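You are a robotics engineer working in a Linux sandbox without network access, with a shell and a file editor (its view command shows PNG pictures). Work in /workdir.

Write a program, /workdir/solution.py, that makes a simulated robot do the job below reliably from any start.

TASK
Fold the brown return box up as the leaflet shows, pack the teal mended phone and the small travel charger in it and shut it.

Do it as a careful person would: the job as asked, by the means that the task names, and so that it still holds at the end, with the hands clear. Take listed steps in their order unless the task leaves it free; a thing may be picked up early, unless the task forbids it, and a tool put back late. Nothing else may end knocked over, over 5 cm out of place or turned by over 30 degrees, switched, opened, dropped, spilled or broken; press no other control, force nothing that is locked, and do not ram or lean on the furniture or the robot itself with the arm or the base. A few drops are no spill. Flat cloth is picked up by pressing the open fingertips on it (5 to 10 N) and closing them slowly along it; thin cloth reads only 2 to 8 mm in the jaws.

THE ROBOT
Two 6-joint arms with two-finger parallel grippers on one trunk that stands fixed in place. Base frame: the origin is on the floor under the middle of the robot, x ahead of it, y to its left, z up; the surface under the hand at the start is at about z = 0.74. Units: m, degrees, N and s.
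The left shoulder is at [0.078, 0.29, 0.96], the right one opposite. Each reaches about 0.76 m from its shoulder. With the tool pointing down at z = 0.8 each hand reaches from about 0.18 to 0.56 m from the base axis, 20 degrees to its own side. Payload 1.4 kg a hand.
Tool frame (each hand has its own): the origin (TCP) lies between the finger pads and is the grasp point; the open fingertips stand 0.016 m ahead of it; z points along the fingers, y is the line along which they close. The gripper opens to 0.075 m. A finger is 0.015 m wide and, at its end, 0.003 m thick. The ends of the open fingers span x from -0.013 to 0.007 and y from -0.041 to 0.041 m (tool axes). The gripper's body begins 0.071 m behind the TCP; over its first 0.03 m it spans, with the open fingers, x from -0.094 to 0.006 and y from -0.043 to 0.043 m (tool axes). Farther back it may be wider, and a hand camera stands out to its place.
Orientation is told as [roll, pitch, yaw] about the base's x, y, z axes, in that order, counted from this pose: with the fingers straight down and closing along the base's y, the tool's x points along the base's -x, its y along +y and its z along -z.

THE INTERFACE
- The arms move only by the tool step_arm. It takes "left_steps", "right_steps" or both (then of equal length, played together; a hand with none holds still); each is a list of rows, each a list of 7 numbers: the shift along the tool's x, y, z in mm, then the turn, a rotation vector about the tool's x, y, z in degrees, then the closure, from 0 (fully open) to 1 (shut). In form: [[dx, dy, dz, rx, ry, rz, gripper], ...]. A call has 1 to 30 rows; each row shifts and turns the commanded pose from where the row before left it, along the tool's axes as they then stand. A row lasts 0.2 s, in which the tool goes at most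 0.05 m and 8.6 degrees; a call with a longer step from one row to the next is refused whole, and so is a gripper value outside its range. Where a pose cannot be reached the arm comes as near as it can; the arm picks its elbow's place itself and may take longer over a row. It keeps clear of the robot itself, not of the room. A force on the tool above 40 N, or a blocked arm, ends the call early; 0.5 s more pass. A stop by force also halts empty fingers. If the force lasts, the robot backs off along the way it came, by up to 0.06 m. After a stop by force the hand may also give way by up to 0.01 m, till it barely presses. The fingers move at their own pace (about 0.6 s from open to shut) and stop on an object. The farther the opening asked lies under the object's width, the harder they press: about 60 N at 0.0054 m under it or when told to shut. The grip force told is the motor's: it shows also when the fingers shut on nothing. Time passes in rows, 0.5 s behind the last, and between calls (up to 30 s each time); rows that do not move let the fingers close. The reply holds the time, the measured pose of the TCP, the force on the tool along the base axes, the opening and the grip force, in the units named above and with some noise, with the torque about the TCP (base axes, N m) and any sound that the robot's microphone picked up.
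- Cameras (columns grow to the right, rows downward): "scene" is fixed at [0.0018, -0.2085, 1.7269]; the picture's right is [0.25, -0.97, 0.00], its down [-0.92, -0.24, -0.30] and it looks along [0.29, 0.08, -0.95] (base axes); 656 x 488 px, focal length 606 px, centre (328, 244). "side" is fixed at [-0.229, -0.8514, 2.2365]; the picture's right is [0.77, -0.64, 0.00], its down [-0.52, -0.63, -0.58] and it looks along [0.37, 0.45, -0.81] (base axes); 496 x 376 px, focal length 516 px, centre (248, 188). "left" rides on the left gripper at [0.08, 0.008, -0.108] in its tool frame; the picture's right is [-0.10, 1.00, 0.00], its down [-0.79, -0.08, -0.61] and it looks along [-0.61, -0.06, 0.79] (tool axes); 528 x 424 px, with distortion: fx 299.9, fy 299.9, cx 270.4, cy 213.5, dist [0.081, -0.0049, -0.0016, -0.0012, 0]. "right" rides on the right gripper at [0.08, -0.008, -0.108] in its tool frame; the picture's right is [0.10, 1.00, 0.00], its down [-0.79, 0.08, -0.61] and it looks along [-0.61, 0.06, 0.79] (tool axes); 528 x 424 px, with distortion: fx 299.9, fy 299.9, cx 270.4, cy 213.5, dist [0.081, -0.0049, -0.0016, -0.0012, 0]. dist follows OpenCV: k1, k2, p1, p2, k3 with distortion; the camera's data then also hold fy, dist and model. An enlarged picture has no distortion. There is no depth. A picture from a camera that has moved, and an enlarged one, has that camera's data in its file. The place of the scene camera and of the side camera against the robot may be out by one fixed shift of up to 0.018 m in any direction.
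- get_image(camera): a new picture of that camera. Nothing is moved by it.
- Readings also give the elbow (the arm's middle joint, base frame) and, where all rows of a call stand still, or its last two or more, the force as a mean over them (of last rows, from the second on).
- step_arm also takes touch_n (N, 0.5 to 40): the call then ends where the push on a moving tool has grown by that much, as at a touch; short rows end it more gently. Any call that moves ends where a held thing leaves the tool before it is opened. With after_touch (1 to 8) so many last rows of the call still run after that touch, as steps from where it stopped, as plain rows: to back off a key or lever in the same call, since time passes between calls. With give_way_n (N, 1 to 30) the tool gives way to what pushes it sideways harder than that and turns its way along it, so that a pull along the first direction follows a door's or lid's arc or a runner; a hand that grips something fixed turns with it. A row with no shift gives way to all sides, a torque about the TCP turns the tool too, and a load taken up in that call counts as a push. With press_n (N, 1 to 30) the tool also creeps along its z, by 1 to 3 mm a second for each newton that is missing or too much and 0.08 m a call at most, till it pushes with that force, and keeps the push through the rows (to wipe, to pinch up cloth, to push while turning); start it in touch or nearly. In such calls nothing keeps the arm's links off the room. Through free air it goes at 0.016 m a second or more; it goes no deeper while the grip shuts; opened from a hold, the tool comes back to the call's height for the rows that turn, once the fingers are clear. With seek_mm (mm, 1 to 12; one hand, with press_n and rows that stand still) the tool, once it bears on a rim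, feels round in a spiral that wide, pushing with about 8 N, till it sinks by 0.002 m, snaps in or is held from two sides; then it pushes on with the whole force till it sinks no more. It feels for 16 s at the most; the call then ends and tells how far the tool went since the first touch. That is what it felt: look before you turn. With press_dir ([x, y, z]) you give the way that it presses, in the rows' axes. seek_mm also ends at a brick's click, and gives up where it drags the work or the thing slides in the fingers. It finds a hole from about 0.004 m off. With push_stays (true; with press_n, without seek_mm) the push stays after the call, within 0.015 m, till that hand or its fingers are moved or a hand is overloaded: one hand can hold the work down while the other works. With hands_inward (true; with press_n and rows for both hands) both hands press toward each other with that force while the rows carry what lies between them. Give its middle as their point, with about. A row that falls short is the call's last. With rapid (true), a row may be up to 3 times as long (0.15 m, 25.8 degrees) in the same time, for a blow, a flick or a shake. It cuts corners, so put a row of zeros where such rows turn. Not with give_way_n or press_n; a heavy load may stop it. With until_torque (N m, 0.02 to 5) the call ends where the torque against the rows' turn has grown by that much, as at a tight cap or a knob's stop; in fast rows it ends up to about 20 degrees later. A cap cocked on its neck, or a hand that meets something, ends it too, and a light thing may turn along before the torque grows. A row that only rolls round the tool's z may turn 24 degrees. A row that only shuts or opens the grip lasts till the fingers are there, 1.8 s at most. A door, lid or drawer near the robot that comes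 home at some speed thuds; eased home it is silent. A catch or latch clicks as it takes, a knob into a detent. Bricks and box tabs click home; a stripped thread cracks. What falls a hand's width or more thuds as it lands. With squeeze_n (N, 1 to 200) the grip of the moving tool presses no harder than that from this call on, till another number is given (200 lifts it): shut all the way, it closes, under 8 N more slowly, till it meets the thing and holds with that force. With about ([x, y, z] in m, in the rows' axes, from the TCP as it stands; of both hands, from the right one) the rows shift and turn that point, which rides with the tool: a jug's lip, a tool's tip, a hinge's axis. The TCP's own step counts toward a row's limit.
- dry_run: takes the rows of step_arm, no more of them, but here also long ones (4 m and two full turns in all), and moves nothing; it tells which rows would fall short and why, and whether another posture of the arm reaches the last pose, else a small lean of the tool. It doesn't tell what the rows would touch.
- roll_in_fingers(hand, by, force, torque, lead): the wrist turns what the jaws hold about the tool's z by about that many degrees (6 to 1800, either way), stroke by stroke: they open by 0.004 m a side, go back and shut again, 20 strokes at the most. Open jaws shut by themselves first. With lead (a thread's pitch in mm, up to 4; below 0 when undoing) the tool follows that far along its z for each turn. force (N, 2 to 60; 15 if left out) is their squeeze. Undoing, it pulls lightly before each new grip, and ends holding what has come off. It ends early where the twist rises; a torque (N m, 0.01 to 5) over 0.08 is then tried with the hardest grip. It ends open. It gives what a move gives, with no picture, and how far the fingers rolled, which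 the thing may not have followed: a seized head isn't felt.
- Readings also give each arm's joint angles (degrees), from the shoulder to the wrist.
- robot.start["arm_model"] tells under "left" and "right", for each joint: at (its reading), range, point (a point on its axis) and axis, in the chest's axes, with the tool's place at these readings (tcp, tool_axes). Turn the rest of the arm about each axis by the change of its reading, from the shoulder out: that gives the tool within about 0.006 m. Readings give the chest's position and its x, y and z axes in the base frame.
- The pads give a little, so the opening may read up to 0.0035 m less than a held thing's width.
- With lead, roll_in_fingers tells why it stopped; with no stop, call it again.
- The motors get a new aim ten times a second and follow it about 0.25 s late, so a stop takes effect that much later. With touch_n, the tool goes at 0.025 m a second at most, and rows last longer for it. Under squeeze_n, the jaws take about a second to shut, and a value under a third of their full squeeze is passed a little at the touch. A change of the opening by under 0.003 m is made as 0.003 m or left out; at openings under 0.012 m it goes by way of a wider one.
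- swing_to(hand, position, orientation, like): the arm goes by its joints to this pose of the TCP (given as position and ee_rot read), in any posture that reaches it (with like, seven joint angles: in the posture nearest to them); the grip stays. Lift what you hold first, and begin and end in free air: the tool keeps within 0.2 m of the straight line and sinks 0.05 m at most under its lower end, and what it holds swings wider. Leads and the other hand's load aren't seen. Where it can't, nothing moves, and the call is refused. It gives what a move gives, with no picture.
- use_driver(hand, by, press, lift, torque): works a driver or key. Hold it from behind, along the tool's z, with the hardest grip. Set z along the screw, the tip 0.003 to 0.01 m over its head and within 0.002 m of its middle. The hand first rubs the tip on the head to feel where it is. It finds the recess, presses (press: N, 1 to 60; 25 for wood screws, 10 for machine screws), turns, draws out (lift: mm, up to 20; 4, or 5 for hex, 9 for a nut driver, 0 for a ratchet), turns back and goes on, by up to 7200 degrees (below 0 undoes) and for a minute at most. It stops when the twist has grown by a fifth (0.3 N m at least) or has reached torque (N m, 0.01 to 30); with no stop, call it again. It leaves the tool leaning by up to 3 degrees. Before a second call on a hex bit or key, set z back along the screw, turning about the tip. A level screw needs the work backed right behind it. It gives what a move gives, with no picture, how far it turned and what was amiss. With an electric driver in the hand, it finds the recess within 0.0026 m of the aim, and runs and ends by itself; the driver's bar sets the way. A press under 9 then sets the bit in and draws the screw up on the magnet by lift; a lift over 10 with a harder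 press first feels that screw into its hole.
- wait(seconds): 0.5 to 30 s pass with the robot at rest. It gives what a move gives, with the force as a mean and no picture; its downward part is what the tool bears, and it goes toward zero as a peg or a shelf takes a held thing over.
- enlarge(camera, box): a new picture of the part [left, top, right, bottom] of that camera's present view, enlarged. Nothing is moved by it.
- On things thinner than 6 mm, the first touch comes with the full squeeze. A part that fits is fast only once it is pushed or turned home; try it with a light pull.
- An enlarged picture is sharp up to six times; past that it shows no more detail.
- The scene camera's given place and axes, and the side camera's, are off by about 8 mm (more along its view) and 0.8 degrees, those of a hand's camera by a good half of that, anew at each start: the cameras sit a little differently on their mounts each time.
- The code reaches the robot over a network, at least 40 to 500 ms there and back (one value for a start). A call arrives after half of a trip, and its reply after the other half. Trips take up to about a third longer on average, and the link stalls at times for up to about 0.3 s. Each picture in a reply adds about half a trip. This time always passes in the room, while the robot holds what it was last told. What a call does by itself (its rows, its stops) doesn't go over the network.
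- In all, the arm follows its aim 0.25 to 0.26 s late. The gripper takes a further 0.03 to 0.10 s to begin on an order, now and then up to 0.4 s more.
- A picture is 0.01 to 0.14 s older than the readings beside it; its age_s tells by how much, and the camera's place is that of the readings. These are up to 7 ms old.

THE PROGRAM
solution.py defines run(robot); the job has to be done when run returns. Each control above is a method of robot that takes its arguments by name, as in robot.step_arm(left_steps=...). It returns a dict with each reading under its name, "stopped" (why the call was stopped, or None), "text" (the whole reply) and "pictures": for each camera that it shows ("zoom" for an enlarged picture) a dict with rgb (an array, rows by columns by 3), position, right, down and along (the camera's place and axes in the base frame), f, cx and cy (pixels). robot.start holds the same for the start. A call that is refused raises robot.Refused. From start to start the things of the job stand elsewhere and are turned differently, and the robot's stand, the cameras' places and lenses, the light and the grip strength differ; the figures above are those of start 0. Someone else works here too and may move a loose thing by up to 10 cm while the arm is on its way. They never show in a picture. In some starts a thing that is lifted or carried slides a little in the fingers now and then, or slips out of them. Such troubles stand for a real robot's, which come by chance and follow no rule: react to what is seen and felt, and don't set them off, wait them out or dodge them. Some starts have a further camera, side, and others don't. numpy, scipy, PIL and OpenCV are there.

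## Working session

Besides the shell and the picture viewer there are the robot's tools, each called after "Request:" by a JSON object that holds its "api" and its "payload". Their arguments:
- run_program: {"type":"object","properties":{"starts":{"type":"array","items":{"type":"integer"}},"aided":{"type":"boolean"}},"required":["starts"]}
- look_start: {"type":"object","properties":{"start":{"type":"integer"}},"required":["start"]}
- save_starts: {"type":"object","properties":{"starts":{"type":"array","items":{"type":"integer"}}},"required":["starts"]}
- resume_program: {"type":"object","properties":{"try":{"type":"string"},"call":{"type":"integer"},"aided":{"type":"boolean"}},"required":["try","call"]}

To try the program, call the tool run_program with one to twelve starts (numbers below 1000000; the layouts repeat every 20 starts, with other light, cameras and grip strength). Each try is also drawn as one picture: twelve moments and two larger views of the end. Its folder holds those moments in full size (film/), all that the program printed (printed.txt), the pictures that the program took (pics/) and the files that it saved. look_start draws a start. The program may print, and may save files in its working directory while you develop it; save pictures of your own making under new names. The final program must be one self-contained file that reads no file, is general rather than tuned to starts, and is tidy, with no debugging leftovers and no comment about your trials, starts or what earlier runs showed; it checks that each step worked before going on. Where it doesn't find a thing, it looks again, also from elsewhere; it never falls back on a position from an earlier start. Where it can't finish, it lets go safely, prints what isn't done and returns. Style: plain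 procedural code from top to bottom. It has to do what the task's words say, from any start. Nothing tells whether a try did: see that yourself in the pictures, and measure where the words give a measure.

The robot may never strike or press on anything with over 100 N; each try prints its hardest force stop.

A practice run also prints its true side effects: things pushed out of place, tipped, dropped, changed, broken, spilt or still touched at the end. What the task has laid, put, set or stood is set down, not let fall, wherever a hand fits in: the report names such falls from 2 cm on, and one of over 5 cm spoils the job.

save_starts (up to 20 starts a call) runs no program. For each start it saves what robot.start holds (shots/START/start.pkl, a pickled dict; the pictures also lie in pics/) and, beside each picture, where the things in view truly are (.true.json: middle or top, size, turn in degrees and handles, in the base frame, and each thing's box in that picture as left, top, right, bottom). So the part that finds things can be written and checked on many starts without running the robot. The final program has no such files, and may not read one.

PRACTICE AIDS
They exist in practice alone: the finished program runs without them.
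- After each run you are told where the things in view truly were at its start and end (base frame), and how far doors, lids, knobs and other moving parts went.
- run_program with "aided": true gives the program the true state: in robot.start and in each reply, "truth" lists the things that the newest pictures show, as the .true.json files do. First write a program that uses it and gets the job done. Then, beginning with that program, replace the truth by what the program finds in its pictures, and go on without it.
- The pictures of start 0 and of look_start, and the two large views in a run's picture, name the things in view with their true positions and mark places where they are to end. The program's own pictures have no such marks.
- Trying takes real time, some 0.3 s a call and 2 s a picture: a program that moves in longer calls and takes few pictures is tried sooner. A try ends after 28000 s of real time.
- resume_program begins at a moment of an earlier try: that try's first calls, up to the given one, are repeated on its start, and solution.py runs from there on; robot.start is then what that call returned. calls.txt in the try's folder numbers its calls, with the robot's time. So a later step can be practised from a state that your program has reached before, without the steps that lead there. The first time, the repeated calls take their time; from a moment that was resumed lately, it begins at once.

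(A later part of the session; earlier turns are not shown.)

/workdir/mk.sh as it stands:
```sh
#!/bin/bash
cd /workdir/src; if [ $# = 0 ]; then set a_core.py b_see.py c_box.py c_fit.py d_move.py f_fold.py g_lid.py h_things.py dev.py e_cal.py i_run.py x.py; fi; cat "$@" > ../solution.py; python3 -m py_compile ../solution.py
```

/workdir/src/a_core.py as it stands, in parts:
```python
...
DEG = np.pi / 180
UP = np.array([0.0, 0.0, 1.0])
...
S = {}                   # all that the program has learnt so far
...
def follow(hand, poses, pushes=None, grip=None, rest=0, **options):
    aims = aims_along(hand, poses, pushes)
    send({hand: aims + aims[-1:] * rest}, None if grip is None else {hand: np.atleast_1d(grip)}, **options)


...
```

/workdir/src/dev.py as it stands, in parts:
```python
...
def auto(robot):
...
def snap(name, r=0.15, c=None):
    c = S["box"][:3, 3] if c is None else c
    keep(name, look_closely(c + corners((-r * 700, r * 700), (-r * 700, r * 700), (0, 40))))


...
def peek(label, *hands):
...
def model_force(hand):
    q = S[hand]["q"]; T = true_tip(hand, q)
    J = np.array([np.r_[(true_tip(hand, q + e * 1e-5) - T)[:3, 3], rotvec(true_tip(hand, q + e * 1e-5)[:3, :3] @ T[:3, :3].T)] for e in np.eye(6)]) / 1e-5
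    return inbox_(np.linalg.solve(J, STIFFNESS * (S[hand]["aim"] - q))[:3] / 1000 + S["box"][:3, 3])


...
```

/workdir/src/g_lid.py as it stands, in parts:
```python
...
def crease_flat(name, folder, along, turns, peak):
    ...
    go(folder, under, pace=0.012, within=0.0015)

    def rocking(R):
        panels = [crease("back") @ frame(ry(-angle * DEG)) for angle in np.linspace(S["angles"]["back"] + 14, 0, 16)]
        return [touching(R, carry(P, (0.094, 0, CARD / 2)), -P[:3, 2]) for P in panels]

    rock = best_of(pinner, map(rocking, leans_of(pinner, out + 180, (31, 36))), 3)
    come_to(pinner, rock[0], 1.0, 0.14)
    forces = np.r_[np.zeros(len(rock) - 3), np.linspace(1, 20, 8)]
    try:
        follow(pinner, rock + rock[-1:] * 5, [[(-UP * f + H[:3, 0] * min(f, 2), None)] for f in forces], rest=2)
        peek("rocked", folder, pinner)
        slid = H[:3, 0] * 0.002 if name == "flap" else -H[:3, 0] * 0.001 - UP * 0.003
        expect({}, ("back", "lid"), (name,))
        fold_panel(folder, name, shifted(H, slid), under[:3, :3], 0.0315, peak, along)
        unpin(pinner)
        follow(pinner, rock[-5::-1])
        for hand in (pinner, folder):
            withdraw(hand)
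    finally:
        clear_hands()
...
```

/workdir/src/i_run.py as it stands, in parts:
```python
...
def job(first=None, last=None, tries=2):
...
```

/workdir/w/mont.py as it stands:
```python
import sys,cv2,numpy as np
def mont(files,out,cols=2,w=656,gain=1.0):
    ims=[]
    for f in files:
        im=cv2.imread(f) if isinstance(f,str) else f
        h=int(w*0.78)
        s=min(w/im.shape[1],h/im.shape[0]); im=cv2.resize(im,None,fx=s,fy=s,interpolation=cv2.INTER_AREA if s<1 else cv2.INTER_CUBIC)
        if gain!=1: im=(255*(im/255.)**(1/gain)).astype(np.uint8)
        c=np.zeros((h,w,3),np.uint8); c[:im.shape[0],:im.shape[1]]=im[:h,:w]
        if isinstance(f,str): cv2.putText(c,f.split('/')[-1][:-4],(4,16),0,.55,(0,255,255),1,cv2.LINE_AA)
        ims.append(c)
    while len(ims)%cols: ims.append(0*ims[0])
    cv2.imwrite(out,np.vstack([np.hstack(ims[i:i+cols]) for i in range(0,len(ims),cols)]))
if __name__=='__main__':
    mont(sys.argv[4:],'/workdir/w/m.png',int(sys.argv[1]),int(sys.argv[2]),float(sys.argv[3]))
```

```bash
cd /workdir && cat src/dev.py src/e_cal.py src/c_box.py src/c_fit.py
```

```text
# ---------------------------------------------------------------- development only
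import pickle, time, os
np.set_printoptions(suppress=True, precision=1, linewidth=200)


class Counted:
    def __init__(self, robot, n=0):
        self.robot, self.n, self.start, self.Refused, self.last = robot, n, robot.start, robot.Refused, robot.start

    def __getattr__(self, name):
        def call(**kw):
            self.n += 1
            self.last = getattr(self.robot, name)(**kw)
            for l in self.last["text"].splitlines():
                if "heard" in l: print(">>", self.n, l[7:])
            return self.last
        return call


def ckpt(name):
    pickle.dump(({k: v for k, v in S.items() if k != "robot"}, S["robot"].n), open(f"ck_{name}.pkl", "wb"))
    open("ck.txt", "a").write(f"{name} {S['robot'].n}\n")


def restore(robot, path):
    state, n = pickle.load(open(path, "rb"))
    S.clear(); S.update(state); S["robot"] = Counted(robot, n)


def auto(robot):
    import glob
    for d in sorted(glob.glob("/workdir/runs/*_start*"), reverse=True)[:400]:
        if not os.path.exists(d + "/ck.txt") or not os.path.exists(d + "/calls.txt"): continue
        times = {l.split()[0]: float(l.split()[1]) for l in open(d + "/calls.txt") if l[0].isdigit()}
        for name, n in [l.split() for l in open(d + "/ck.txt")][::-1]:
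            if abs(times.get(n, -9) - robot.start["time_s"]) < 0.2:
                state, m = pickle.load(open(f"{d}/ck_{name}.pkl", "rb"))
                if m == int(n) and all(norm(np.subtract(state["reply"][h + "_position"], robot.start[h + "_position"])) < 0.008 for h in HANDS):
                    restore(robot, f"{d}/ck_{name}.pkl")
                    return name
    raise RuntimeError("no checkpoint")


def truth():
    return {t["name"].replace("brown return box", "").strip() or "box": t for t in S["robot"].last.get("truth", [])}


def tell(label="", *hands):
    t = truth()
    s = label
    for k, v in t.items():
        pass
    for h in hands:
        s += f" {h[0]}{np.int32(np.round(inbox_(tip(h)[:3, 3])))} w{S[h]['width'] * 1000:.0f} F{np.int32(np.round(S['reply'][h + '_wrist_force']))}"
    if "box" in t: s += " " + box_off(t)
    s += " | " + ", ".join(f"{abbr(short(k))} {v['now']:.0f}" for k, v in sorted(t.items()) if "now" in v and abs(v["now"]) > 2.9 and not any(w in k for w in S.get("mute", ["back ear"])))
    snd = {k: v for k, v in S["reply"].items() if "sound" in k or "hear" in k}
    print(s, snd or "")


def keep(name, picture):
    pickle.dump((picture, truth(), {k: S[k] for k in ("box", "angles", "gauge") if k in S}), open(f"p_{name}.pkl", "wb"))
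    cv2.imwrite(f"p_{name}.png", picture["rgb"][..., ::-1])


def snap(name, r=0.15, c=None):
    c = S["box"][:3, 3] if c is None else c
    keep(name, look_closely(c + corners((-r * 700, r * 700), (-r * 700, r * 700), (0, 40))))


def short(k):
    return {"front wall": "front", "wall top": "top", "inner wall": "inner", "back wall": "back", "lid flap": "flap"}.get(k, k.replace("lid wing", "wing"))


def cheat(name="seen"):
    """Follow the box by the truth (aided runs only)."""
    p = look_closely(spot(0, 30) + corners((-190, 190), (-190, 190), (0, 40)))
    t = truth()
    if "box" in t:
        T = lying(*t["box"]["centre"][:2], t["box"]["yaw"] * DEG)
        if "gauge" not in S: S["gauge"] = S["box"] @ inv(T)
        S["box"] = S["gauge"] @ T
    for k, v in t.items():
        if "now" in v: S["angles"][short(k)] = v["now"]
    if name:
        keep(f"{S['robot'].n:04d}_" + name.replace(" ", "_"), p); tell(f"{S['robot'].n} {name}:")


def peek(label, *hands):
    if not any(w in label for w in S.get("peeks", [])): return
    p = look(hands[0])
    t = truth()
    keep(f"{S['robot'].n}_" + label.replace(" ", "_"), p)
    tell(label, *hands)




def inbox_(p):
    return carry(inv(S["box"]), p) * 1000


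def trace(hand, T):
    p = look(S["trace"] if S["trace"] in HANDS else hand)
    keep(f"{S['robot'].n}_tr", p)
    t = truth()
    print(f"w{S[hand]['width'] * 1000:.0f}", inbox_(tip(hand)[:3, 3]), inbox_(tip(hand)[:3, 3]) - inbox_(T[:3, 3]), "F", inbox_(np.array(S["reply"][hand + "_wrist_force"]) / 1000 + S["box"][:3, 3]),
          box_off(t), ", ".join(f"{short(k).replace('left ', 'L').replace('right ', 'R')} {v['now']:.0f}" for k, v in t.items() if "now" in v and abs(v["now"]) > 2.9 and any(w in k for w in S.get("watch", [""]))))


def model_force(hand):
    q = S[hand]["q"]; T = true_tip(hand, q)
    J = np.array([np.r_[(true_tip(hand, q + e * 1e-5) - T)[:3, 3], rotvec(true_tip(hand, q + e * 1e-5)[:3, :3] @ T[:3, :3].T)] for e in np.eye(6)]) / 1e-5
    return inbox_(np.linalg.solve(J, STIFFNESS * (S[hand]["aim"] - q))[:3] / 1000 + S["box"][:3, 3])


def extra():
    return [l for l in S["reply"]["text"].splitlines() if not l.startswith(("left", "right", "chest", "time"))]


def abbr(k):
    return k.replace("left ", "L").replace("right ", "R").replace(" ear", "E").replace("front", "fr").replace("back", "bk")


def report(pictures, state, match, seen):
    t = truth()
    n = S["robot"].n
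    line = f"{n} {str(S.get('what'))[:6]}" + f" m{match * 100:.0f}/{seen * 100:.0f}" * int(match < 0.96 or seen < 0.75) + f" {state['x']:.0f},{state['y']:.0f},{state['yaw']:.0f}"
    if "box" in t and "gauge" in S:
        T = S["gauge"] @ lying(*t["box"]["centre"][:2], t["box"]["yaw"] * DEG)
        e = np.array([state['x'] - T[0, 3] * 1000, state['y'] - T[1, 3] * 1000, wrap(state['yaw'] * DEG - yaw_of(T)) / DEG])
        if np.abs(e).max() > 1.6: line += f" ERR {e}"
        if t["box"]["tilt"]: line += f" TILT {t['box']['tilt']}"
    now = {short(k): v["now"] for k, v in t.items() if "now" in v}
    old = S.get("before", state)
    for k in CREASES:
        off = k in now and abs(now[k] - state[k]) > (7 if k not in S["caught"] else 12)
        if off or abs(state[k] - old[k]) > 6 and k not in S["caught"]:
            line += f" {abbr(k)} {state[k]:.0f}" + (f"({now[k]:.0f}{'!' * off})" if k in now else "")
    print(line)
    for i, p in enumerate(pictures):
        name = f"{n:04d}_{i}_" + re.sub(r"\W", "_", str(S.get("what")))[:12]
        p = {k: v for k, v in p.items() if k not in ("card", "flutes", "unsure")}
        pickle.dump((p, t, dict({k: S[k] for k in ("box", "angles", "gauge", "touched", "caught", "before") if k in S}, state=state)), open(f"p_{name}.pkl", "wb"))
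        cv2.imwrite(f"p_{name}.png", p["rgb"][..., ::-1])


def gauge():
    look_at_blank()
    t = truth()
    if "box" in t: S["gauge"] = S["box"] @ inv(lying(*t["box"]["centre"][:2], t["box"]["yaw"] * DEG))


def box_off(t):
    if "box" not in t or "gauge" not in S: return ""
    D = inv(S["box"]) @ S["gauge"] @ lying(*t["box"]["centre"][:2], t["box"]["yaw"] * DEG)
    return f"box{D[0, 3] * 1000:+.0f}{D[1, 3] * 1000:+.0f}{yaw_of(D) / DEG:+.0f}t{t['box']['tilt']}"


def polar(hand, H, label):
    if not S.get("trace"):
        return print(label, end=" ")
    keep(f"{S['robot'].n}_tr", look(hand))
    t = {short(k): v for k, v in truth().items()}
    name = S["touched"][-1][0]
    q = S[hand]["q"]; T = true_tip(hand, q)
    J = np.array([np.r_[(true_tip(hand, q + e * 1e-5) - T)[:3, 3], rotvec(true_tip(hand, q + e * 1e-5)[:3, :3] @ T[:3, :3].T)] for e in np.eye(6)]) / 1e-5
    rest = (S[hand]["aim"] - q - S[hand]["load"]) / friction(hand, q)
    if name in t:
        a = t[name]["now"] * DEG
        c = carry(inv(H), carry(S["gauge"], t[name]["centre"])) * 1000
        half = 19.7 if "side" in name else 15.8
        p = carry(inv(H), tip(hand)[:3, 3]) * 1000
        root = c - half * np.array([np.cos(a), 0, np.sin(a)])
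        label += f" true {a / DEG:.0f} r{(p - root) @ (np.cos(a), 0, np.sin(a)):.0f} n{(p - root) @ (-np.sin(a), 0, np.cos(a)):.0f} root {root[0]:.0f},{root[2]:.0f}"
    print(label)


# ---------------------------------------------------------------- getting one's bearings

# Views of the blank for a hand camera: the hand's pitch, roll and turn (degrees), and the distance.
SURVEY = [(5, 0, 0, .36), (0, 0, 60, .3), (25, 25, 50, .26), (30, 0, 0, .2), (25, -25, -50, .26), (0, 0, -60, .28), (0, 0, 0, .22)]


def look_at_blank():
    return look_closely(carry(S["box"], np.c_[OUTLINE * 1.1, 0 * OUTLINE[:, 0]]))


def find_blank():
    for _ in range(3):
        S["scene"] = look("scene")
        _, S["box"] = search_blank(S["scene"])
        S["spells"].append(S["box"])
        if use_view(look_at_blank()):
            return calibrate()
        S["spells"].pop()
    raise Unfinished("the flat box is not to be seen")


def blank_has_stayed():
    fit = fit_blank(look_at_blank(), S["box"])
    if fit is None:
        return False
    moved = inv(S["scene_views"][-1]["seen"]) @ fit[0]
    shift = S["scene_views"][-1]["pose"][:3, :3] @ (fit[0] - S["scene_views"][-1]["seen"])[:3, 3]
    sight = unit(S["box"][:3, 3] - S["scene"]["pose"][:3, 3])
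    return norm(np.cross(shift, sight)) < 0.002 and abs(yaw_of(moved)) < 1 * DEG


def survey(hand):
    middle = carry(S["box"], (0, 0.02, 0))
    way = np.arctan2(*(middle - ARM_FOOT[hand])[1::-1])
    for i, (pitch, roll, turn, distance) in enumerate(SURVEY):
        turns = (rz(way) @ ry(-(pitch + more) * DEG) @ rx(roll * DEG) @ POINT_DOWN @ rz(turn * DEG) for more in range(0, 40, 5))
        T = next((T for T in (viewpoint(hand, middle, R, distance) for R in turns) if slack(hand, T) > 3), None)
        if T is not None:
            a, b = S[hand]["aim"], joints_for(hand, T)
            send({hand: list(np.linspace(a, b, int(np.abs(b - a).max() / (6 * DEG)) + 2)[1:]) + [b] * 2})
            if use_view(look(hand)) and len(S[hand]["views"]) == 1:
                calibrate()
    go(hand, shifted(tip(hand), UP * 0.08), park(hand))


def get_bearings():
    """Find the blank and the board's edge, and calibrate both arms on views of the blank."""
    S.update(spells=[], scene_views=[], errors=np.zeros(42), angles=dict.fromkeys(CREASES, 0.0), touched=[], caught=set())
    for hand in HANDS:
        swing(hand, park(hand))
    find_blank()
    for hand in HANDS:
        for _ in range(3):
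            S[hand]["views"] = []
            survey(hand)
            if blank_has_stayed() and len(S[hand]["views"]) > 3:
                break
            print("   again", hand, len(S[hand]["views"]))
            S[hand]["views"] = []
            find_blank()
        else:
            raise Unfinished(f"the {hand} hand's camera does not show the box")
    r = calibrate()
    S["calibrated"] = True
    S["edge"] = find_edge(S["scene"])
    print("cal", round(np.sqrt((r ** 2).mean()), 2), round(np.abs(r).max(), 1), [(len(S[h]["views"]), len(S[h]["apexes"])) for h in HANDS], "edge", S["edge"][1, 3].round(3), round(yaw_of(S["edge"]) / DEG))


# ---------------------------------------------------------------- the folding box

# Each panel's parent, the middle of its crease (mm) and the way in which it lies from there.
CREASES = {"front": ("base", (0, -61.6), (0, -1)), "top": ("front", (0, -100.7), (0, -1)), "inner": ("top", (0, -107.7), (0, -1)),
           "back": ("base", (0, 61.6), (0, 1)), "lid": ("back", (0, 100.5), (0, 1)), "flap": ("lid", (0, 213.6), (0, 1))}
SIDES = {"left": -1, "right": 1}
for side, s in SIDES.items():
    CREASES[side + " side"] = ("base", (s * 81.5, 0), (s, 0))
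    CREASES[side + " front ear"] = (side + " side", (s * 101.9, -58.1), (0, -1))
    CREASES[side + " back ear"] = (side + " side", (s * 101.9, 58.1), (0, 1))
    CREASES[side + " wing"] = ("lid", (s * 77, 160), (s, 0))


def other(side):
    return "left" if side == "right" else "right"


def flat_crease(name):
    _, middle, way = CREASES[name]
    return frame(rz(np.arctan2(way[1], way[0])), (middle[0] / 1000, middle[1] / 1000, 0))


def placed(name, box=None, angles=None):
    """The move that takes a panel from the flat blank's axes to where it is in the room."""
    box, angles = S["box"] if box is None else box, S["angles"] if angles is None else angles
    if name == "base":
        return box
    return crease(name, box, angles) @ frame(ry(-angles[name] * DEG)) @ inv(flat_crease(name))


def crease(name, box=None, angles=None):
    """A crease's frame: x where its panel would lie unfolded, y along it, z toward the inside of the box."""
    return placed(CREASES[name][0], box, angles) @ flat_crease(name)


def spot(u, v, z=0.0):
    return carry(S["box"], np.array([u, v, z]) / 1000)


def heading(v):
    return np.arctan2(v[1], v[0]) / DEG


# ---------------------------------------------------------------- seeing the box as it is folded

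def mirrored(half):
    return half + [(-u, v) for u, v in half[::-1]]


PANELS = {"base": mirrored([(81.5, -61.6), (81.5, 61.6)]), "front": mirrored([(83.3, -100.7), (83.3, -61.6)]),
          "top": mirrored([(79, -107.7), (79, -100.7)]), "inner": mirrored([(60.5, -148.3), (75.8, -145.3), (78.7, -107.7)]),
          "back": mirrored([(82, 61.6), (82, 100.5)]), "lid": mirrored([(78.3, 100.5), (78.3, 213.6)]),
          "flap": mirrored([(72.3, 213.6), (60.5, 245.3)])}
for side, s in SIDES.items():
    for part, shape in {"side": [(81.5, -59), (121, -59), (121, 59), (81.5, 59)],
                        "front ear": [(84.8, -109.3), (109.3, -109.3), (119, -89.5), (119, -58.1), (84.8, -58.1)],
                        "back ear": [(85, 58.1), (119, 58.1), (119, 85), (109, 105), (85, 105)],
                        "wing": [(77, 107), (88.3, 111.3), (99, 123), (108.4, 141), (108.4, 195.5), (77, 208.5)]}.items():
        PANELS[f"{side} {part}"] = [(s * u, v) for u, v in shape[::s]]
CORNERS = np.array([shape + shape[-1:] * (6 - len(shape)) for shape in PANELS.values()]) / 1000
SLABS = np.concatenate([np.pad(CORNERS, ((0, 0), (0, 0), (0, 1)), constant_values=z) for z in (-CARD / 2, CARD / 2)], 1)
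OUTWARD = (np.roll(CORNERS, -1, 1) - CORNERS)[..., ::-1] * (1, -1)
HINGES = {name: (flat_crease(name), inv(flat_crease(name))) for name in CREASES}


def ribbon_samples():
    """Points on the cut edges that show the card's flutes, with their normals and their panels' numbers."""
    samples = [(i, point, normal) for i, name in enumerate(PANELS) if " " in name
               for point, normal in zip(*edge_samples(np.array(PANELS[name]) / 1000, 0.003, 0.015)) if normal[0] * np.sign(point[0]) > 0.8]
    owners, points, normals = map(np.array, zip(*samples))
    return owners, np.c_[points, 0 * owners], np.c_[normals, 0 * owners]


RIBBON_PANELS, RIBBON_POINTS, RIBBON_NORMALS = ribbon_samples()


def panel_moves(state):
    moves = {"base": lying(state["x"] / 1000, state["y"] / 1000, state["yaw"] * DEG)}
    for name, (parent, _, _) in CREASES.items():
        moves[name] = moves[parent] @ HINGES[name][0] @ frame(ry(-state[name] * DEG)) @ HINGES[name][1]
    return np.array([moves[name] for name in PANELS])


def slab_corners(moves):
    return SLABS @ moves[:, :3, :3].transpose(0, 2, 1) + moves[:, None, :3, 3]


def silhouette(picture, moves):
    mask = np.zeros(picture["rgb"].shape[:2], np.uint8)
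    for spots in np.int32(np.clip(project(picture, slab_corners(moves)), -4000, 4000) * 16):
        cv2.fillConvexPoly(mask, cv2.convexHull(spots), 1, shift=4)
    return mask


def ribbons(picture, moves):
    """Where the cut edges fall in the picture, and how squarely each shows; 0 where a panel hides it."""
    R, eye = moves[:, :3, :3], picture["pose"][:3, 3]
    X = np.einsum("nij,nj->ni", R[RIBBON_PANELS], RIBBON_POINTS) + moves[RIBBON_PANELS, :3, 3]
    facing = np.einsum("nij,nj->ni", R[RIBBON_PANELS], RIBBON_NORMALS) @ unit(eye - X[0])
    start, end = (X - moves[:, None, :3, 3]) @ R, (eye - moves[:, None, :3, 3]) @ R
    share = start[..., 2:] / (start[..., 2:] - end[..., 2:])
    hits = (start + share * (end - start))[..., :2]
    inside = (hits @ OUTWARD.transpose(0, 2, 1) <= (CORNERS * OUTWARD).sum(2)[:, None]).all(2)
    covered = (inside & (share[..., 0] > 1e-4) & (share[..., 0] < 1)).any(0)
    return project(picture, X), np.clip(1.6 * facing - 0.4, 0, 1) * ~covered


def read_card(picture):
    """Add to a picture its grain (mm per pixel), and how much each pixel looks like card and like a cut edge."""
    grain = 1000 * norm(picture["pose"][:3, 3] - S["box"][:3, 3]) / picture["f"]
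    warm = warmth(picture)
    grey = np.percentile(warm[~picture["hidden"]], 25)
    brown = np.percentile(warm[~picture["hidden"]], 97)
    card = np.clip((warm - (grey + 0.6 * (brown - grey))) / (0.15 * (brown - grey)), -1, 1)
    body = np.zeros(card.shape, np.uint8)
    for shape in BODY if "hand" not in picture else ():
        cv2.fillConvexPoly(body, cv2.convexHull(np.int32(np.clip(project(picture, shape), -9000, 9000))), 1)
    card = np.where((body > 0) & (card < 0), 0.3 * card, card) * ~picture["hidden"]
    light = cv2.GaussianBlur(np.log(picture["rgb"][..., 0].astype(np.float32) + 8), (0, 0), 0.55 / grain)
    slope_x, slope_y = (cv2.Sobel(light, -1, *order, scale=1 / (8 * grain)) for order in ((1, 0), (0, 1)))
    a, b, c = (cv2.GaussianBlur(part, (0, 0), 1.3 / grain) for part in (slope_x ** 2, slope_x * slope_y, slope_y ** 2))
    flutes = np.sqrt(np.maximum((a + c) / 2 - np.hypot((a - c) / 2, b), 0))
    flutes *= cv2.dilate(np.uint8(card > 0), np.ones((int(6 / grain) | 1,) * 2, np.uint8))
    flutes = np.minimum(flutes / max(np.percentile(flutes[flutes > 0], 98.5), 0.04), 1.3)
    picture.update(grain=grain, card=np.float32(card), flutes=np.float32(flutes), unsure=picture["hidden"] | (body > 0))
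    return picture


def agreement(pictures, state):
    """How well the box in this state explains the pictures, in square millimetres."""
    moves, total = panel_moves(state), 0.0
    for picture in pictures:
        mask = silhouette(picture, moves)
        spots, facing = ribbons(picture, moves)
        total += cv2.mean(picture["card"], mask)[0] * cv2.countNonZero(mask) * picture["grain"] ** 2
        total += 24 * facing @ np.nan_to_num(sample(picture["flutes"], spots[None])[0] - 0.25)
    return total


def shift_roughly(picture, state, turns):
    """The best place for the box's silhouette anywhere in the picture, turned by one of these angles."""
    step = max(1, round(3 / picture["grain"]))
    card = cv2.blur(picture["card"], (step, step))[::step, ::step]
    size = [2 * n for n in card.shape]
    spectrum, best = np.fft.rfft2(card, size), (-np.inf,)
    for turn in turns:
        mask = silhouette(picture, panel_moves({**state, "yaw": state["yaw"] + turn}))[::step, ::step]
        scores = np.fft.irfft2(spectrum * np.fft.rfft2(mask, size).conj(), size)
        best = max(best, (scores.max(), turn, np.unravel_index(scores.argmax(), size)))
    shift = step * ((np.array(best[2]) + card.shape) % size - card.shape)[::-1]
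    middle = np.array([state["x"], state["y"], 1000 * BOARD_Z + 15]) / 1000
    slopes = project(picture, middle + np.eye(3)[:2] / 1000) - project(picture, middle)
    dx, dy = np.linalg.solve(slopes.T, shift)
    return {**state, "x": state["x"] + dx, "y": state["y"] + dy, "yaw": state["yaw"] + best[1]}


def fit_state(pictures, state, groups):
    """Search each group of creases through all their angles, and polish the pose and all angles in smaller and smaller steps."""
    expected = dict(state)
    searched = {name for group in groups for name in group}
    free = [name for name in CREASES if name in searched or state[name] > 15 and name not in S["caught"]]

    def merit(state):
        return agreement(pictures, state) - sum(min(abs(state[name] - expected[name]), 20) * (1.5 if name in searched else 3) for name in free)

    def polish(state, steps):
        best = merit(state)
        for step in steps:
            for name in ["x", "y", "yaw"] + free:
                for sense in (1, -1):
                    while True:
                        trial = {**state, name: state[name] + sense * step * {"x": 1, "y": 1, "yaw": 0.5}.get(name, 2)}
                        score = merit(trial)
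                        if score <= best or name in CREASES and not 0 <= trial[name] < 125:
                            break
                        state, best = trial, score
        return state

    state = polish(state, (2, 1))
    for group in groups:
        grid = itertools.product(range(0, 116, 3 * len(group) + len(group) // 3 * 5), repeat=len(group))
        state = max([state] + [{**state, **dict(zip(group, angles))} for angles in grid], key=merit)
    return polish(state, (2, 1, 1, 0.5, 0.5, 0.25))


def outline_match(picture, state):
    """The share of the box's outline that has card just inside and none just outside, and the share that is in view."""
    mask = silhouette(picture, panel_moves(state))
    inside, outside = (cv2.distanceTransform(m, cv2.DIST_L2, 3) * picture["grain"] for m in (mask, 1 - mask))
    rim, ring = (inside > 2.5) & (inside < 5), (outside > 2) & (outside < 4.5)
    seen = ~picture["unsure"]
    wrong = (rim & seen & (picture["card"] < 0)).sum() + (ring & seen & (picture["card"] > 0)).sum()
    return 1 - 2 * wrong / (((rim | ring) & seen).sum() + 1), ((rim | ring) & seen).sum() / ((rim | ring).sum() + 1)


def box_state():
    return {**S["angles"], "x": S["box"][0, 3] * 1000, "y": S["box"][1, 3] * 1000, "yaw": yaw_of(S["box"]) / DEG}
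```

```bash
cd /workdir && tail -25 runs/136_start8/printed.txt; cat runs/136_start8/ck.txt; tail -30 runs/136_start8/calls.txt | cut -c1-220
```

```text
rocked r[-95 171  -7] w0 Fz-2 l[  4 158  -6] w0 Fz22 box+2+22+1t51 | bk 37, Lwing 35, Lside 88, lid 6, flap 78, Rside 89 
force 7.0
broken r[-86 167  15] w0 Fz-5 box+2+23+1t50 | bk 37, Lwing 77, Lside 88, lid 6, flap 78, Rside 89 
    fall short: row 15, 16, 17, 18, 19, 20 (row 15: the arm would meet the other arm; short by 0.005 m and 0.0 degrees; no clear posture reaches the last pose from here; it does with the tool turned by [11.0, 10.0, -1.0] degrees about
righting 50
peak r[-62 167   2] w0 Fz4 box+4+27+2t53 | bk 38, Lwing 155, Lside 88, lid 8, flap 78, Rside 89 
631 left w 456,90,92 flap 64(78!) Lwing 85
rocked l[ 97 164  -7] w0 Fz-3 r[ -8 151  -7] w0 Fz24 box-7+8-3t48 | bk 36, Lwing 86, Lside 88, lid 6, flap 78, Rwing 31, Rside 89 
STOP stopped in row 2 (right hand): the force on the tool passed its limit  [-0.6, 1.3, -0.2] [-0.3, -3.2, 5.9]
Could not right wing this time: stopped in row 2 (right hand): the force on the tool passed its limit at 40 N (the readings are from after the stop); the commanded pose is now the measured one
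678 right  464,83,91 flap 64(72!) Rwing 20(16)
STOP stopped in row 23 (right hand): the force on the tool passed its limit [0.8, 2.2, 0.0] [-1.0, -1.1, 3.1]
Could not right wing this time: stopped in row 23 (right hand): the force on the tool passed its limit at 40 N (the readings are from after the stop); the commanded pose is now the measured one
718 right  466,80,90 flap 64(71!) Rwing 8(17!)
NOT DONE: could not right wing
flap 562
631 631
left_wing 631
678 678
718 718
689 1159.8 s step_arm
690 1161.8 s step_arm
691 1162.8 s step_arm
692 1163.8 s step_arm
693 1164.8 s step_arm
694 1170.7 s step_arm
695 1171.9 s step_arm
696 1173.3 s step_arm
697 1175.1 s step_arm
698 1177.3 s step_arm
699 1178.5 s step_arm
700 1179.9 s step_arm
701 1181.6 s step_arm
702 1183.6 s step_arm
703 1184.9 s step_arm
704 1187.5 s step_arm
705 1188.5 s swing_to
706 1189.6 s swing_to
707 1190.8 s step_arm
708 1195.0 s step_arm
709 1196.0 s swing_to
710 1197.0 s swing_to
711 1197.4 s dry_run
712 1198.4 s step_arm
713 1202.0 s step_arm
714 1204.0 s step_arm
715 1207.5 s step_arm
716 1209.3 s step_arm
717 1213.3 s step_arm
718 1213.6 s enlarge
```

```bash
cd /workdir && cat > src/x.py <<'E'


def run(robot):
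    at = auto(robot)
    S["peeks"] = ["blocked", "peak", "rocked", "broken"]
    S["mute"] = ["ear", "inner", "top", "front", "side"]
    S["trace"] = None
    job("right wing", "right wing", 1)
E
python3 - <<'E'
import re
p='/workdir/src/g_lid.py'
s=open(p).read()
s=s.replace('''        follow(pinner, rock + rock[-1:] * 5, [[(-UP * f + H[:3, 0] * min(f, 2), None)] for f in forces], rest=2)
        peek("rocked", folder, pinner)
''','''        follow(pinner, rock + rock[-1:] * 5, [[(-UP * f + H[:3, 0] * min(f, 2), None)] for f in forces], rest=2)
        peek("rocked", folder, pinner); peek("rocked2", pinner, folder); snap("rocked3"); print(S[pinner]["q"] / DEG, (S[pinner]["aim"] - S[pinner]["q"]) / DEG, model_force(pinner), S["reply"][pinner + "_torque"])
''')
open(p,'w').write(s)
E
./mk.sh
```

```text
(no output)
```

Request:
{"api": "resume_program", "payload": {"try": "136_start8", "call": 631, "aided": true}}

```text
start 8: the program ran to its end; ended at 1139 s after 47 calls; force stops 1, the hardest at 40 N; side effects: none; picture: runs/137_start8/film.png
truly, at the start (base frame, m): brown return box middle [0.536, 0.14, 0.747], turned 144.0 degrees; teal mended phone middle [0.603, -0.223, 0.754], turned 87.0 degrees; brown return box inside top [0.535, 0.139, 0.749], turned 144.0 degrees; small travel charger middle [0.392, -0.221, 0.757], turned -114.0 degrees; brown return box right front ear middle [0.502, 0.266, 0.747], turned to -0.0 degrees (shut 90.0, open 0.0); brown return box right side middle [0.454, 0.2, 0.747], turned to 0.0 degrees (shut 90.0, open 0.0); brown return box right back ear middle [0.407, 0.134, 0.747], turned to 0.0 degrees (shut 90.0, open 0.0); brown return box wall top middle [0.597, 0.224, 0.747], turned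 to -0.0 degrees (shut 90.0, open 0.0); brown return box front wall middle [0.583, 0.206, 0.747], turned to -0.0 degrees (shut 90.0, open 0.0); brown return box inner wall middle [0.61, 0.243, 0.747], turned to -0.0 degrees (shut 90.0, open 0.0); brown return box right lid wing middle [0.368, 0.064, 0.747], turned to 0.0 degrees (shut 90.0, open 0.0)
truly, at the end (base frame, m): brown return box middle [0.466, 0.08, 0.747], turned 89.0 degrees; teal mended phone middle [0.603, -0.223, 0.754], turned 87.0 degrees; brown return box inside top [0.464, 0.08, 0.749], turned 89.0 degrees; small travel charger middle [0.392, -0.221, 0.757], turned -114.0 degrees; brown return box right lid wing middle [0.332, 0.174, 0.812], turned to 14.5 degrees (shut 90.0, open 0.0); brown return box lid flap middle [0.293, 0.084, 0.858], turned to 72.0 degrees (shut 90.0, open 0.0); brown return box right back ear middle [0.409, 0.141, 0.767], turned to 90.3 degrees (shut 90.0, open 0.0); brown return box lid middle [0.33, 0.083, 0.807], turned to 6.1 degrees (shut 90.0, open 0.0); brown return box right side middle [0.468, 0.162, 0.767], turned to 88.6 degrees (shut 90.0, open 0.0)
truly, parts that move: brown return box right front ear turns from 90 (shut) to 0 (open) degrees: -0 at the start, -0 to -0 on the way, -0 at the end; brown return box right side turns from 90 (shut) to 0 (open) degrees: 0 at the start, 0 to 88.7 on the way, 88.6 at the end; brown return box right back ear turns from 90 (shut) to 0 (open) degrees: 0 at the start, 0 to 91.9 on the way, 90.3 at the end; brown return box wall top turns from 90 (shut) to 0 (open) degrees: -0 at the start, -0 to 79.5 on the way, 79.5 at the end; brown return box front wall turns from 90 (shut) to 0 (open) degrees: -0 at the start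, -0 to 89.3 on the way, 89.3 at the end; brown return box inner wall turns from 90 (shut) to 0 (open) degrees: -0 at the start, -0 to 99.3 on the way, 99.3 at the end; brown return box right lid wing turns from 90 (shut) to 0 (open) degrees: 0 at the start, 0 to 30.7 on the way, 14.5 at the end; brown return box lid flap turns from 90 (shut) to 0 (open) degrees: 77.9 at the start, 72 to 77.9 on the way, 72 at the end
rocked l[ 99 159  -7] w0 F[ 0  2 -3] r[ -6 150  -7] w0 F[ 0 -8 27] box-8+8-4t48 | bk 36, Lwing 86, lid 6, flap 78, Rwing 31 
rocked2 r[ -6 150  -7] w0 F[ 0 -8 27] l[ 99 159  -7] w0 F[ 0  2 -3] box-9+6-4t48 | bk 36, Lwing 86, lid 6, flap 78, Rwing 29 
[ 46.   43.7 104.8   8.5 -20.5  46.5] [ 0.8  6.7  3.2  5.2  7.3 -1.8] [  3.9  -0.4 -23.6] [0.07, -0.29, -0.08]
STOP stopped in row 2 (right hand): the force on the tool passed its limit  [0.9, 0.7, -1.0] [0.0, -2.5, 5.0]
Could not right wing this time: stopped in row 2 (right hand): the force on the tool passed its limit at 40 N (the readings are from after the stop); the commanded pose is now the measured one
678 right  468,78,89 flap 64(72!) Rwing 13(14)
NOT DONE: could not right wing
```

```bash
cd /workdir && ls runs/137_start8; sed -n 1,60p runs/137_start8/calls.txt | tail -50 | awk '{printf "%s:%s:%s ", $1,$2,$4}'; python3 w/mont.py 3 520 0.8 runs/137_start8/p_*rocked*.png
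```

```text
calls.txt
ck.txt
ck_678.pkl
film
film.png
p_0678_0_right_wing.pkl
p_0678_0_right_wing.png
p_649_rocked.pkl
p_649_rocked.png
p_650_rocked2.pkl
p_650_rocked2.png
p_rocked3.pkl
p_rocked3.png
pics
printed.txt
solution.py
11:18.2:step_arm 12:18.6:get_image 13:22.4:step_arm 14:22.7:get_image 15:25.8:step_arm 16:26.1:get_image 17:29.6:step_arm 18:29.9:get_image 19:34.8:step_arm 20:35.1:enlarge 21:40.7:step_arm 22:41.0:get_image 23:45.0:step_arm 24:45.3:get_image 25:48.1:step_arm 26:48.4:get_image 27:52.3:step_arm 28:52.6:get_image 29:56.5:step_arm 30:56.8:get_image 31:59.5:step_arm 32:59.8:get_image 33:63.2:step_arm 34:63.5:get_image 35:69.4:step_arm 36:69.8:enlarge 37:70.9:enlarge 38:71.5:dry_run 39:72.5:step_arm 40:75.9:step_arm 41:78.3:step_arm 42:79.3:step_arm 43:80.3:step_arm 44:81.3:step_arm 45:82.8:step_arm 46:84.2:step_arm 47:85.6:step_arm 48:87.0:step_arm 49:92.2:step_arm 50:93.8:step_arm 51:95.0:step_arm 52:96.9:step_arm 53:102.5:step_arm 54:102.8:enlarge 55:104.3:step_arm 56:107.3:step_arm 57:109.7:step_arm 58:112.1:step_arm 59:113.1:step_arm 60:117.0:step_arm 
```

View /workdir/w/m.png

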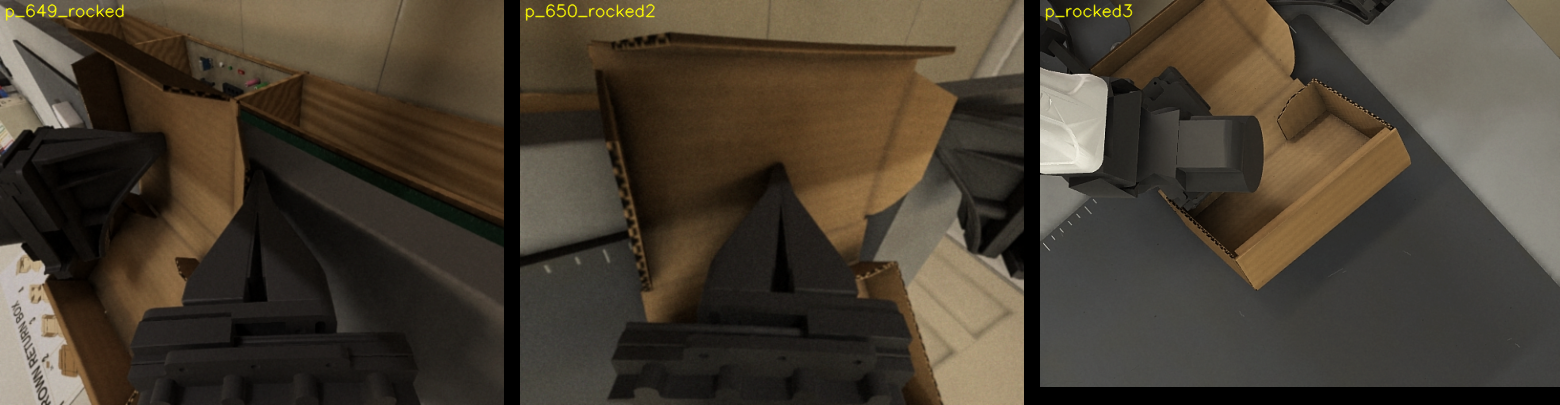

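```bash
cd /workdir && python3 - <<'E'
p='/workdir/src/g_lid.py'
s=open(p).read()
s=s.replace('np.linspace(1, 20, 8)]','np.linspace(1, 14, 8)]')
s=s.replace('; peek("rocked2", pinner, folder); snap("rocked3"); print(S[pinner]["q"] / DEG, (S[pinner]["aim"] - S[pinner]["q"]) / DEG, model_force(pinner), S["reply"][pinner + "_torque"])','')
open(p,'w').write(s)
p='/workdir/src/dev.py'
s=open(p).read()
s=s.replace('''            for l in self.last["text"].splitlines():
''','''            if S.get("forces") and name == "step_arm":
                h = S["forces"]
                print(self.n, np.array(self.last[h + "_wrist_force"]), np.array(self.last[h + "_torque"]) * 100, np.array(self.last[h + "_position"]) * 1000)
            for l in self.last["text"].splitlines():
''')
open(p,'w').write(s)
E
cat > src/x.py <<'E'


def run(robot):
    at = auto(robot)
    S["peeks"] = ["blocked", "peak", "rocked", "broken"]
    S["mute"] = ["ear", "inner", "top", "front", "side"]
    S["trace"] = None
    S["forces"] = "right"
    job("right wing", "right wing", 1)
E
./mk.sh
```

```text
(no output)
```

Request:
{"api": "resume_program", "payload": {"try": "136_start8", "call": 631, "aided": true}}

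```text
start 8: the program ran to its end; ended at 1194 s after 75 calls; force stops 0; side effects: none; picture: runs/138_start8/film.png
truly, at the start (base frame, m): brown return box middle [0.536, 0.14, 0.747], turned 144.0 degrees; teal mended phone middle [0.603, -0.223, 0.754], turned 87.0 degrees; brown return box inside top [0.535, 0.139, 0.749], turned 144.0 degrees; small travel charger middle [0.392, -0.221, 0.757], turned -114.0 degrees; brown return box right front ear middle [0.502, 0.266, 0.747], turned to -0.0 degrees (shut 90.0, open 0.0); brown return box right side middle [0.454, 0.2, 0.747], turned to 0.0 degrees (shut 90.0, open 0.0); brown return box right back ear middle [0.407, 0.134, 0.747], turned to 0.0 degrees (shut 90.0, open 0.0); brown return box wall top middle [0.597, 0.224, 0.747], turned to -0.0 degrees (shut 90.0, open 0.0); brown return box front wall middle [0.583, 0.206, 0.747], turned to -0.0 degrees (shut 90.0, open 0.0); brown return box inner wall middle [0.61, 0.243, 0.747], turned to -0.0 degrees (shut 90.0, open 0.0); brown return box right lid wing middle [0.368, 0.064, 0.747], turned to 0.0 degrees (shut 90.0, open 0.0)
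truly, at the end (base frame, m): brown return box middle [0.476, 0.21, 0.784], turned 143.0 degrees; teal mended phone middle [0.603, -0.223, 0.754], turned 87.0 degrees; brown return box inside top [0.475, 0.208, 0.784], turned 143.0 degrees; small travel charger middle [0.392, -0.22, 0.757], turned -114.0 degrees; brown return box right side middle [0.404, 0.249, 0.8], turned to 88.6 degrees (shut 90.0, open 0.0); brown return box right front ear middle [0.451, 0.272, 0.834], turned to 89.5 degrees (shut 90.0, open 0.0); brown return box right back ear middle [0.393, 0.198, 0.766], turned to 89.9 degrees (shut 90.0, open 0.0); brown return box wall top middle [0.491, 0.229, 0.85], turned to 79.5 degrees (shut 90.0, open 0.0); brown return box front wall middle [0.499, 0.24, 0.836], turned to 89.3 degrees (shut 90.0, open 0.0); brown return box inner wall middle [0.495, 0.235, 0.833], turned to 99.3 degrees (shut 90.0, open 0.0); brown return box right lid wing middle [0.316, 0.146, 0.759], turned to 23.4 degrees (shut 90.0, open 0.0); brown return box back wall middle [0.435, 0.154, 0.747], turned to 36.2 degrees (shut 90.0, open 0.0); brown return box left front ear middle [0.544, 0.203, 0.835], turned to 89.5 degrees (shut 90.0, open 0.0)
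truly, parts that move: brown return box right front ear turns from 90 (shut) to 0 (open) degrees: -0 at the start, -0 to 89.5 on the way, 89.5 at the end; brown return box right side turns from 90 (shut) to 0 (open) degrees: 0 at the start, 0 to 88.6 on the way, 88.6 at the end; brown return box right back ear turns from 90 (shut) to 0 (open) degrees: 0 at the start, 0 to 91.7 on the way, 89.9 at the end; brown return box wall top turns from 90 (shut) to 0 (open) degrees: -0 at the start, -0 to 79.5 on the way, 79.5 at the end; brown return box front wall turns from 90 (shut) to 0 (open) degrees: -0 at the start, -0 to 89.3 on the way, 89.3 at the end; brown return box inner wall turns from 90 (shut) to 0 (open) degrees: -0 at the start, -0 to 99.3 on the way, 99.3 at the end; brown return box right lid wing turns from 90 (shut) to 0 (open) degrees: 0 at the start, 0 to 50.1 on the way, 23.4 at the end; brown return box lid flap turns from 90 (shut) to 0 (open) degrees: 77.9 at the start, 50.7 to 77.9 on the way, 61.8 at the end
2.7 -7.2 19.7] [ -6. -15.  -8.] [317.8  71.9 764. ]
667 [ 1.8 -8.4 20.4] [ -3. -17.  -5.] [317.8  72.2 763.7]
668 [ 2.1 -6.8 18.8] [  5. -18.  -8.] [317.9  72.3 763.7]
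669 [ 2.9 -8.9 21.1] [ -4. -12. -12.] [318.6  72.4 764.1]
670 [ 2.7 -7.  20.6] [ -3. -14.  -6.] [319.3  72.8 764.1]
671 [ 3.  -8.3 22.9] [10. -5. -8.] [320.3  76.6 764.3]
672 [ 2.7 -6.  18.4] [ 1. -4. -4.] [322.2  79.6 764.3]
673 [ 2.9 -6.5 16.3] [ 5. -9. -9.] [323.   80.6 763.9]
674 [ 3.8 -4.7 14.7] [ 3. -5. -3.] [324.3  81.2 764.1]
peak l[ 48 166  -1] w0 F[-6  4  3] box+137-18+59t45 | bk 36, Lwing 86, lid 6, flap 51, Rwing 12 
676 [ 2.8 -4.4 16.5] [ 0. -1. -1.] [324.1  81.7 763.9]
677 [ 3.5 -4.1 16.7] [ 0. -5. -4.] [323.8  82.  763.9]
678 [ 2.3  1.9 -0.1] [ 2. -7.  1.] [328.7  82.8 768.7]
679 [ 0.3 -0.1 -1.3] [4. 0. 2.] [324.5  84.1 785.9]
680 [-2.2 -1.9  0.5] [ 2. -4. -4.] [345.1  81.3 847. ]
681 [-0.2 -0.1 -0.8] [-1. -4. -2.] [349.   83.8 931.6]
682 [ 1.4 -1.2  0.9] [  1. -10.   0.] [ 221.9 -461.6  980.5]
683 [ 0.8 -0.7  0.8] [-1.  1. -1.] [ 220.3 -462.3  980.5]
684 [ 1.3 -0.5  1.4] [1. 0. 0.] [ 220.  -462.2  980.4]
686 [ 1.9 -1.2  1.3] [-1. -4. -4.] [ 220.  -462.1  980.4]
687 [ 1.8 -0.3 -0.1] [ 1. -5.  0.] [ 220.  -462.2  980.3]
688 [ 0.2 -0.5  0.9] [-1. -3. -4.] [ 219.9 -462.2  980.2]
689 [ 1.6 -0.5 -0.5] [-2. -2.  0.] [ 219.7 -462.1  980.2]
690 [ 1.2 -0.6  0.7] [ 0. -2. -2.] [ 219.6 -462.   980.1]
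691 [ 1.2 -0.7  0.6] [-2. -3. -1.] [ 219.3 -461.7  980. ]
692 right  m56/100 467,197,144 ERR [-11.6 -10.7   1.7] TILT 36 bk 26(36!) LbkE 97 Lwing 78 RbkE 100(90!) Rwing 67(23!)
693 right  m81/100 475,208,145 ERR [-3.7  0.8  1.9] TILT 36 bk 18(36!) RbkE 100(90!) Rwing 54(23!)
695 [ 1.1 -0.8  1.5] [ 2.  0. -1.] [ 218.9 -461.6  979.9]
696 [ 1.1 -0.7  1. ] [ 0. -2. -1.] [ 218.9 -461.6  979.9]
698 [ 0.5 -1.4  0.8] [-3. -4. -3.] [ 218.8 -461.5  979.9]
699 [ 0.3 -0.4  1.1] [-1. -4. -2.] [ 218.7 -461.6  980.1]
699 right  m66/100 479,210,143 ERR [0.8 2.  0.4] TILT 36 bk 0(36!) flap 88 LbkE 68 RbkE 28(90!) Rwing 34(23!)
700 right  m79/100 476,209,144 ERR [-3.   0.9  1.7] TILT 36 bk 18(36!) flap 58 LbkE 76 RbkE 78(90!) Rwing 53(23!)
702 [-3.2 -3.5 -1.1] [-9. -3.  0.] [373.7  96.1 950.5]
703 [-0.7 -2.4 -1.1] [ 5.  1. -2.] [380.6  91.4 952. ]
705 [ 0.2  1.  -0.1] [0. 3. 3.] [377.9  91.8 952.8]
706 [ 0.5 -1.4  0.8] [ 0. -1. -5.] [ 217.4 -461.7  980.6]
706 right  m78/100 476,209,145 ERR [-2.3  0.9  1.9] TILT 36 bk 12(36!) LbkE 76 Lwing 102 RbkE 76(90!) Rwing 58(23!)
NOT DONE: the box is not to be made out
```

```bash
cd /workdir && head -42 runs/138_start8/printed.txt; python3 w/mont.py 3 520 0.8 runs/138_start8/p_*rocked*.png runs/138_start8/p_*broken*.png runs/138_start8/p_*peak*.png; ls runs/138_start8/film
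```

```text
633 [ 1.3 -0.7  0.6] [ 0. -1. -3.] [ 216.6 -463.1  979.9]
634 [0.8 0.  1. ] [-1. -2. -4.] [ 216.5 -463.   979.9]
635 [ 0.3 -0.2  1. ] [ 1. -2. -2.] [ 216.4 -463.   979.8]
636 [ 1.4 -0.4  0.8] [-3.  1.  0.] [ 216.4 -462.9  979.8]
637 [ 0.5 -1.4 -0.3] [ 0. -1.  2.] [ 216.3 -462.9  979.8]
638 [ 1.2 -0.9  0.4] [-3.  0.  1.] [ 216.2 -462.9  979.8]
639 [ 1.1 -0.8  0.4] [-4. -4. -3.] [ 216.2 -462.8  979.8]
640 [ 1.2  0.2 -0.1] [-1. -2. -5.] [ 216.2 -462.8  979.7]
642 [ 0.9 -0.4 -0.5] [-2. -1. -3.] [ 215.6 -463.3  979.6]
643 [-3.9 -1.2  0.1] [-9. -7.  0.] [336.   81.  900.9]
644 [-0.3  0.1  0.6] [-3. -2.  2.] [345.1  80.1 845.4]
645 [-0.7 -0.5 -0.8] [ 3. -2.  0.] [343.6  80.3 846.4]
646 [ 0.7  0.7 -2.8] [-6.  1.  0.] [343.5  81.7 846.9]
647 [-0.9 -0.6 -1.2] [ 2.  2. -2.] [344.3  82.4 848. ]
648 [ 0.9 -8.1 23.8] [ 15. -15. -11.] [301.1  80.3 761.8]
rocked l[ 97 160  -7] w0 F[ 0  4 -4] r[ -3 151  -5] w0 F[ 1 -8 24] box-5+8-2t48 | bk 36, Lwing 86, lid 6, flap 78, Rwing 32 
650 [  1.7 -11.5  27.3] [ 14. -29. -18.] [305.3  75.2 762.2]
651 [ 1.  -5.9 16.6] [ -1. -16.  -2.] [306.9  72.3 762.2]
652 [ 2.  -9.3 21.4] [  5. -21.  -6.] [308.9  71.6 762.8]
653 [ 0.9 -6.1 17.9] [ -5. -20.  -6.] [310.9  70.8 762.9]
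force 3.5
broken l[ 86 167  14] w0 F[ 0  0 -2] box+57-14+24t49 | bk 36, Lwing 86, lid 7, flap 78, Rwing 17 
655 [ 1.7 -8.5 22.6] [ -2. -17. -10.] [317.2  70.1 763.9]
656 [ 2.4 -8.4 19.8] [ -3. -20. -10.] [317.1  70.6 763.8]
    fall short: row 16, 17, 18, 19, 20 (row 16: the arm would meet the other arm; short by 0.005 m and 0.0 degrees; no clear posture reaches the last pose from here; it does with the tool turned by [-15.0, -2.0, 0.0] degrees about the
659 [ 3.  -9.7 22.9] [  0. -18.  -9.] [317.5  70.8 763.9]
660 [ 2.1 -7.8 21.5] [  0. -19. -12.] [317.8  70.9 764. ]
661 [ 2.4 -9.9 22. ] [ -1. -23. -12.] [317.8  71.  763.9]
662 [ 1.9 -9.1 23. ] [  0. -20. -12.] [317.9  71.1 763.9]
righting 50
663 [ 2.4 -7.9 21.3] [ -1. -16. -11.] [317.9  71.5 764. ]
664 [ 2.3 -8.4 21.3] [ -1. -14.  -7.] [317.8  71.7 764. ]
665 [ 3.5 -8.5 22.3] [ -3. -11.  -3.] [317.8  71.8 764. ]
666 [ 2.7 -7.2 19.7] [ -6. -15.  -8.] [317.8  71.9 764. ]
667 [ 1.8 -8.4 20.4] [ -3. -17.  -5.] [317.8  72.2 763.7]
668 [ 2.1 -6.8 18.8] [  5. -18.  -8.] [317.9  72.3 763.7]
669 [ 2.9 -8.9 21.1] [ -4. -12. -12.] [318.6  72.4 764.1]
670 [ 2.7 -7.  20.6] [ -3. -14.  -6.] [319.3  72.8 764.1]
671 [ 3.  -8.3 22.9] [10. -5. -8.] [320.3  76.6 764.3]
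672 [ 2.7 -6.  18.4] [ 1. -4. -4.] [322.2  79.6 764.3]
673 [ 2.9 -6.5 16.3] [ 5. -9. -9.] [323.   80.6 763.9]
674 [ 3.8 -4.7 14.7] [ 3. -5. -3.] [324.3  81.2 764.1]
00_1062s.png
01_1062s.png
02_1119s.png
03_1119s.png
04_1119s.png
05_1119s.png
06_1178s.png
07_1178s.png
08_1178s.png
09_1178s.png
10_1194s.png
11_1194s.png
```

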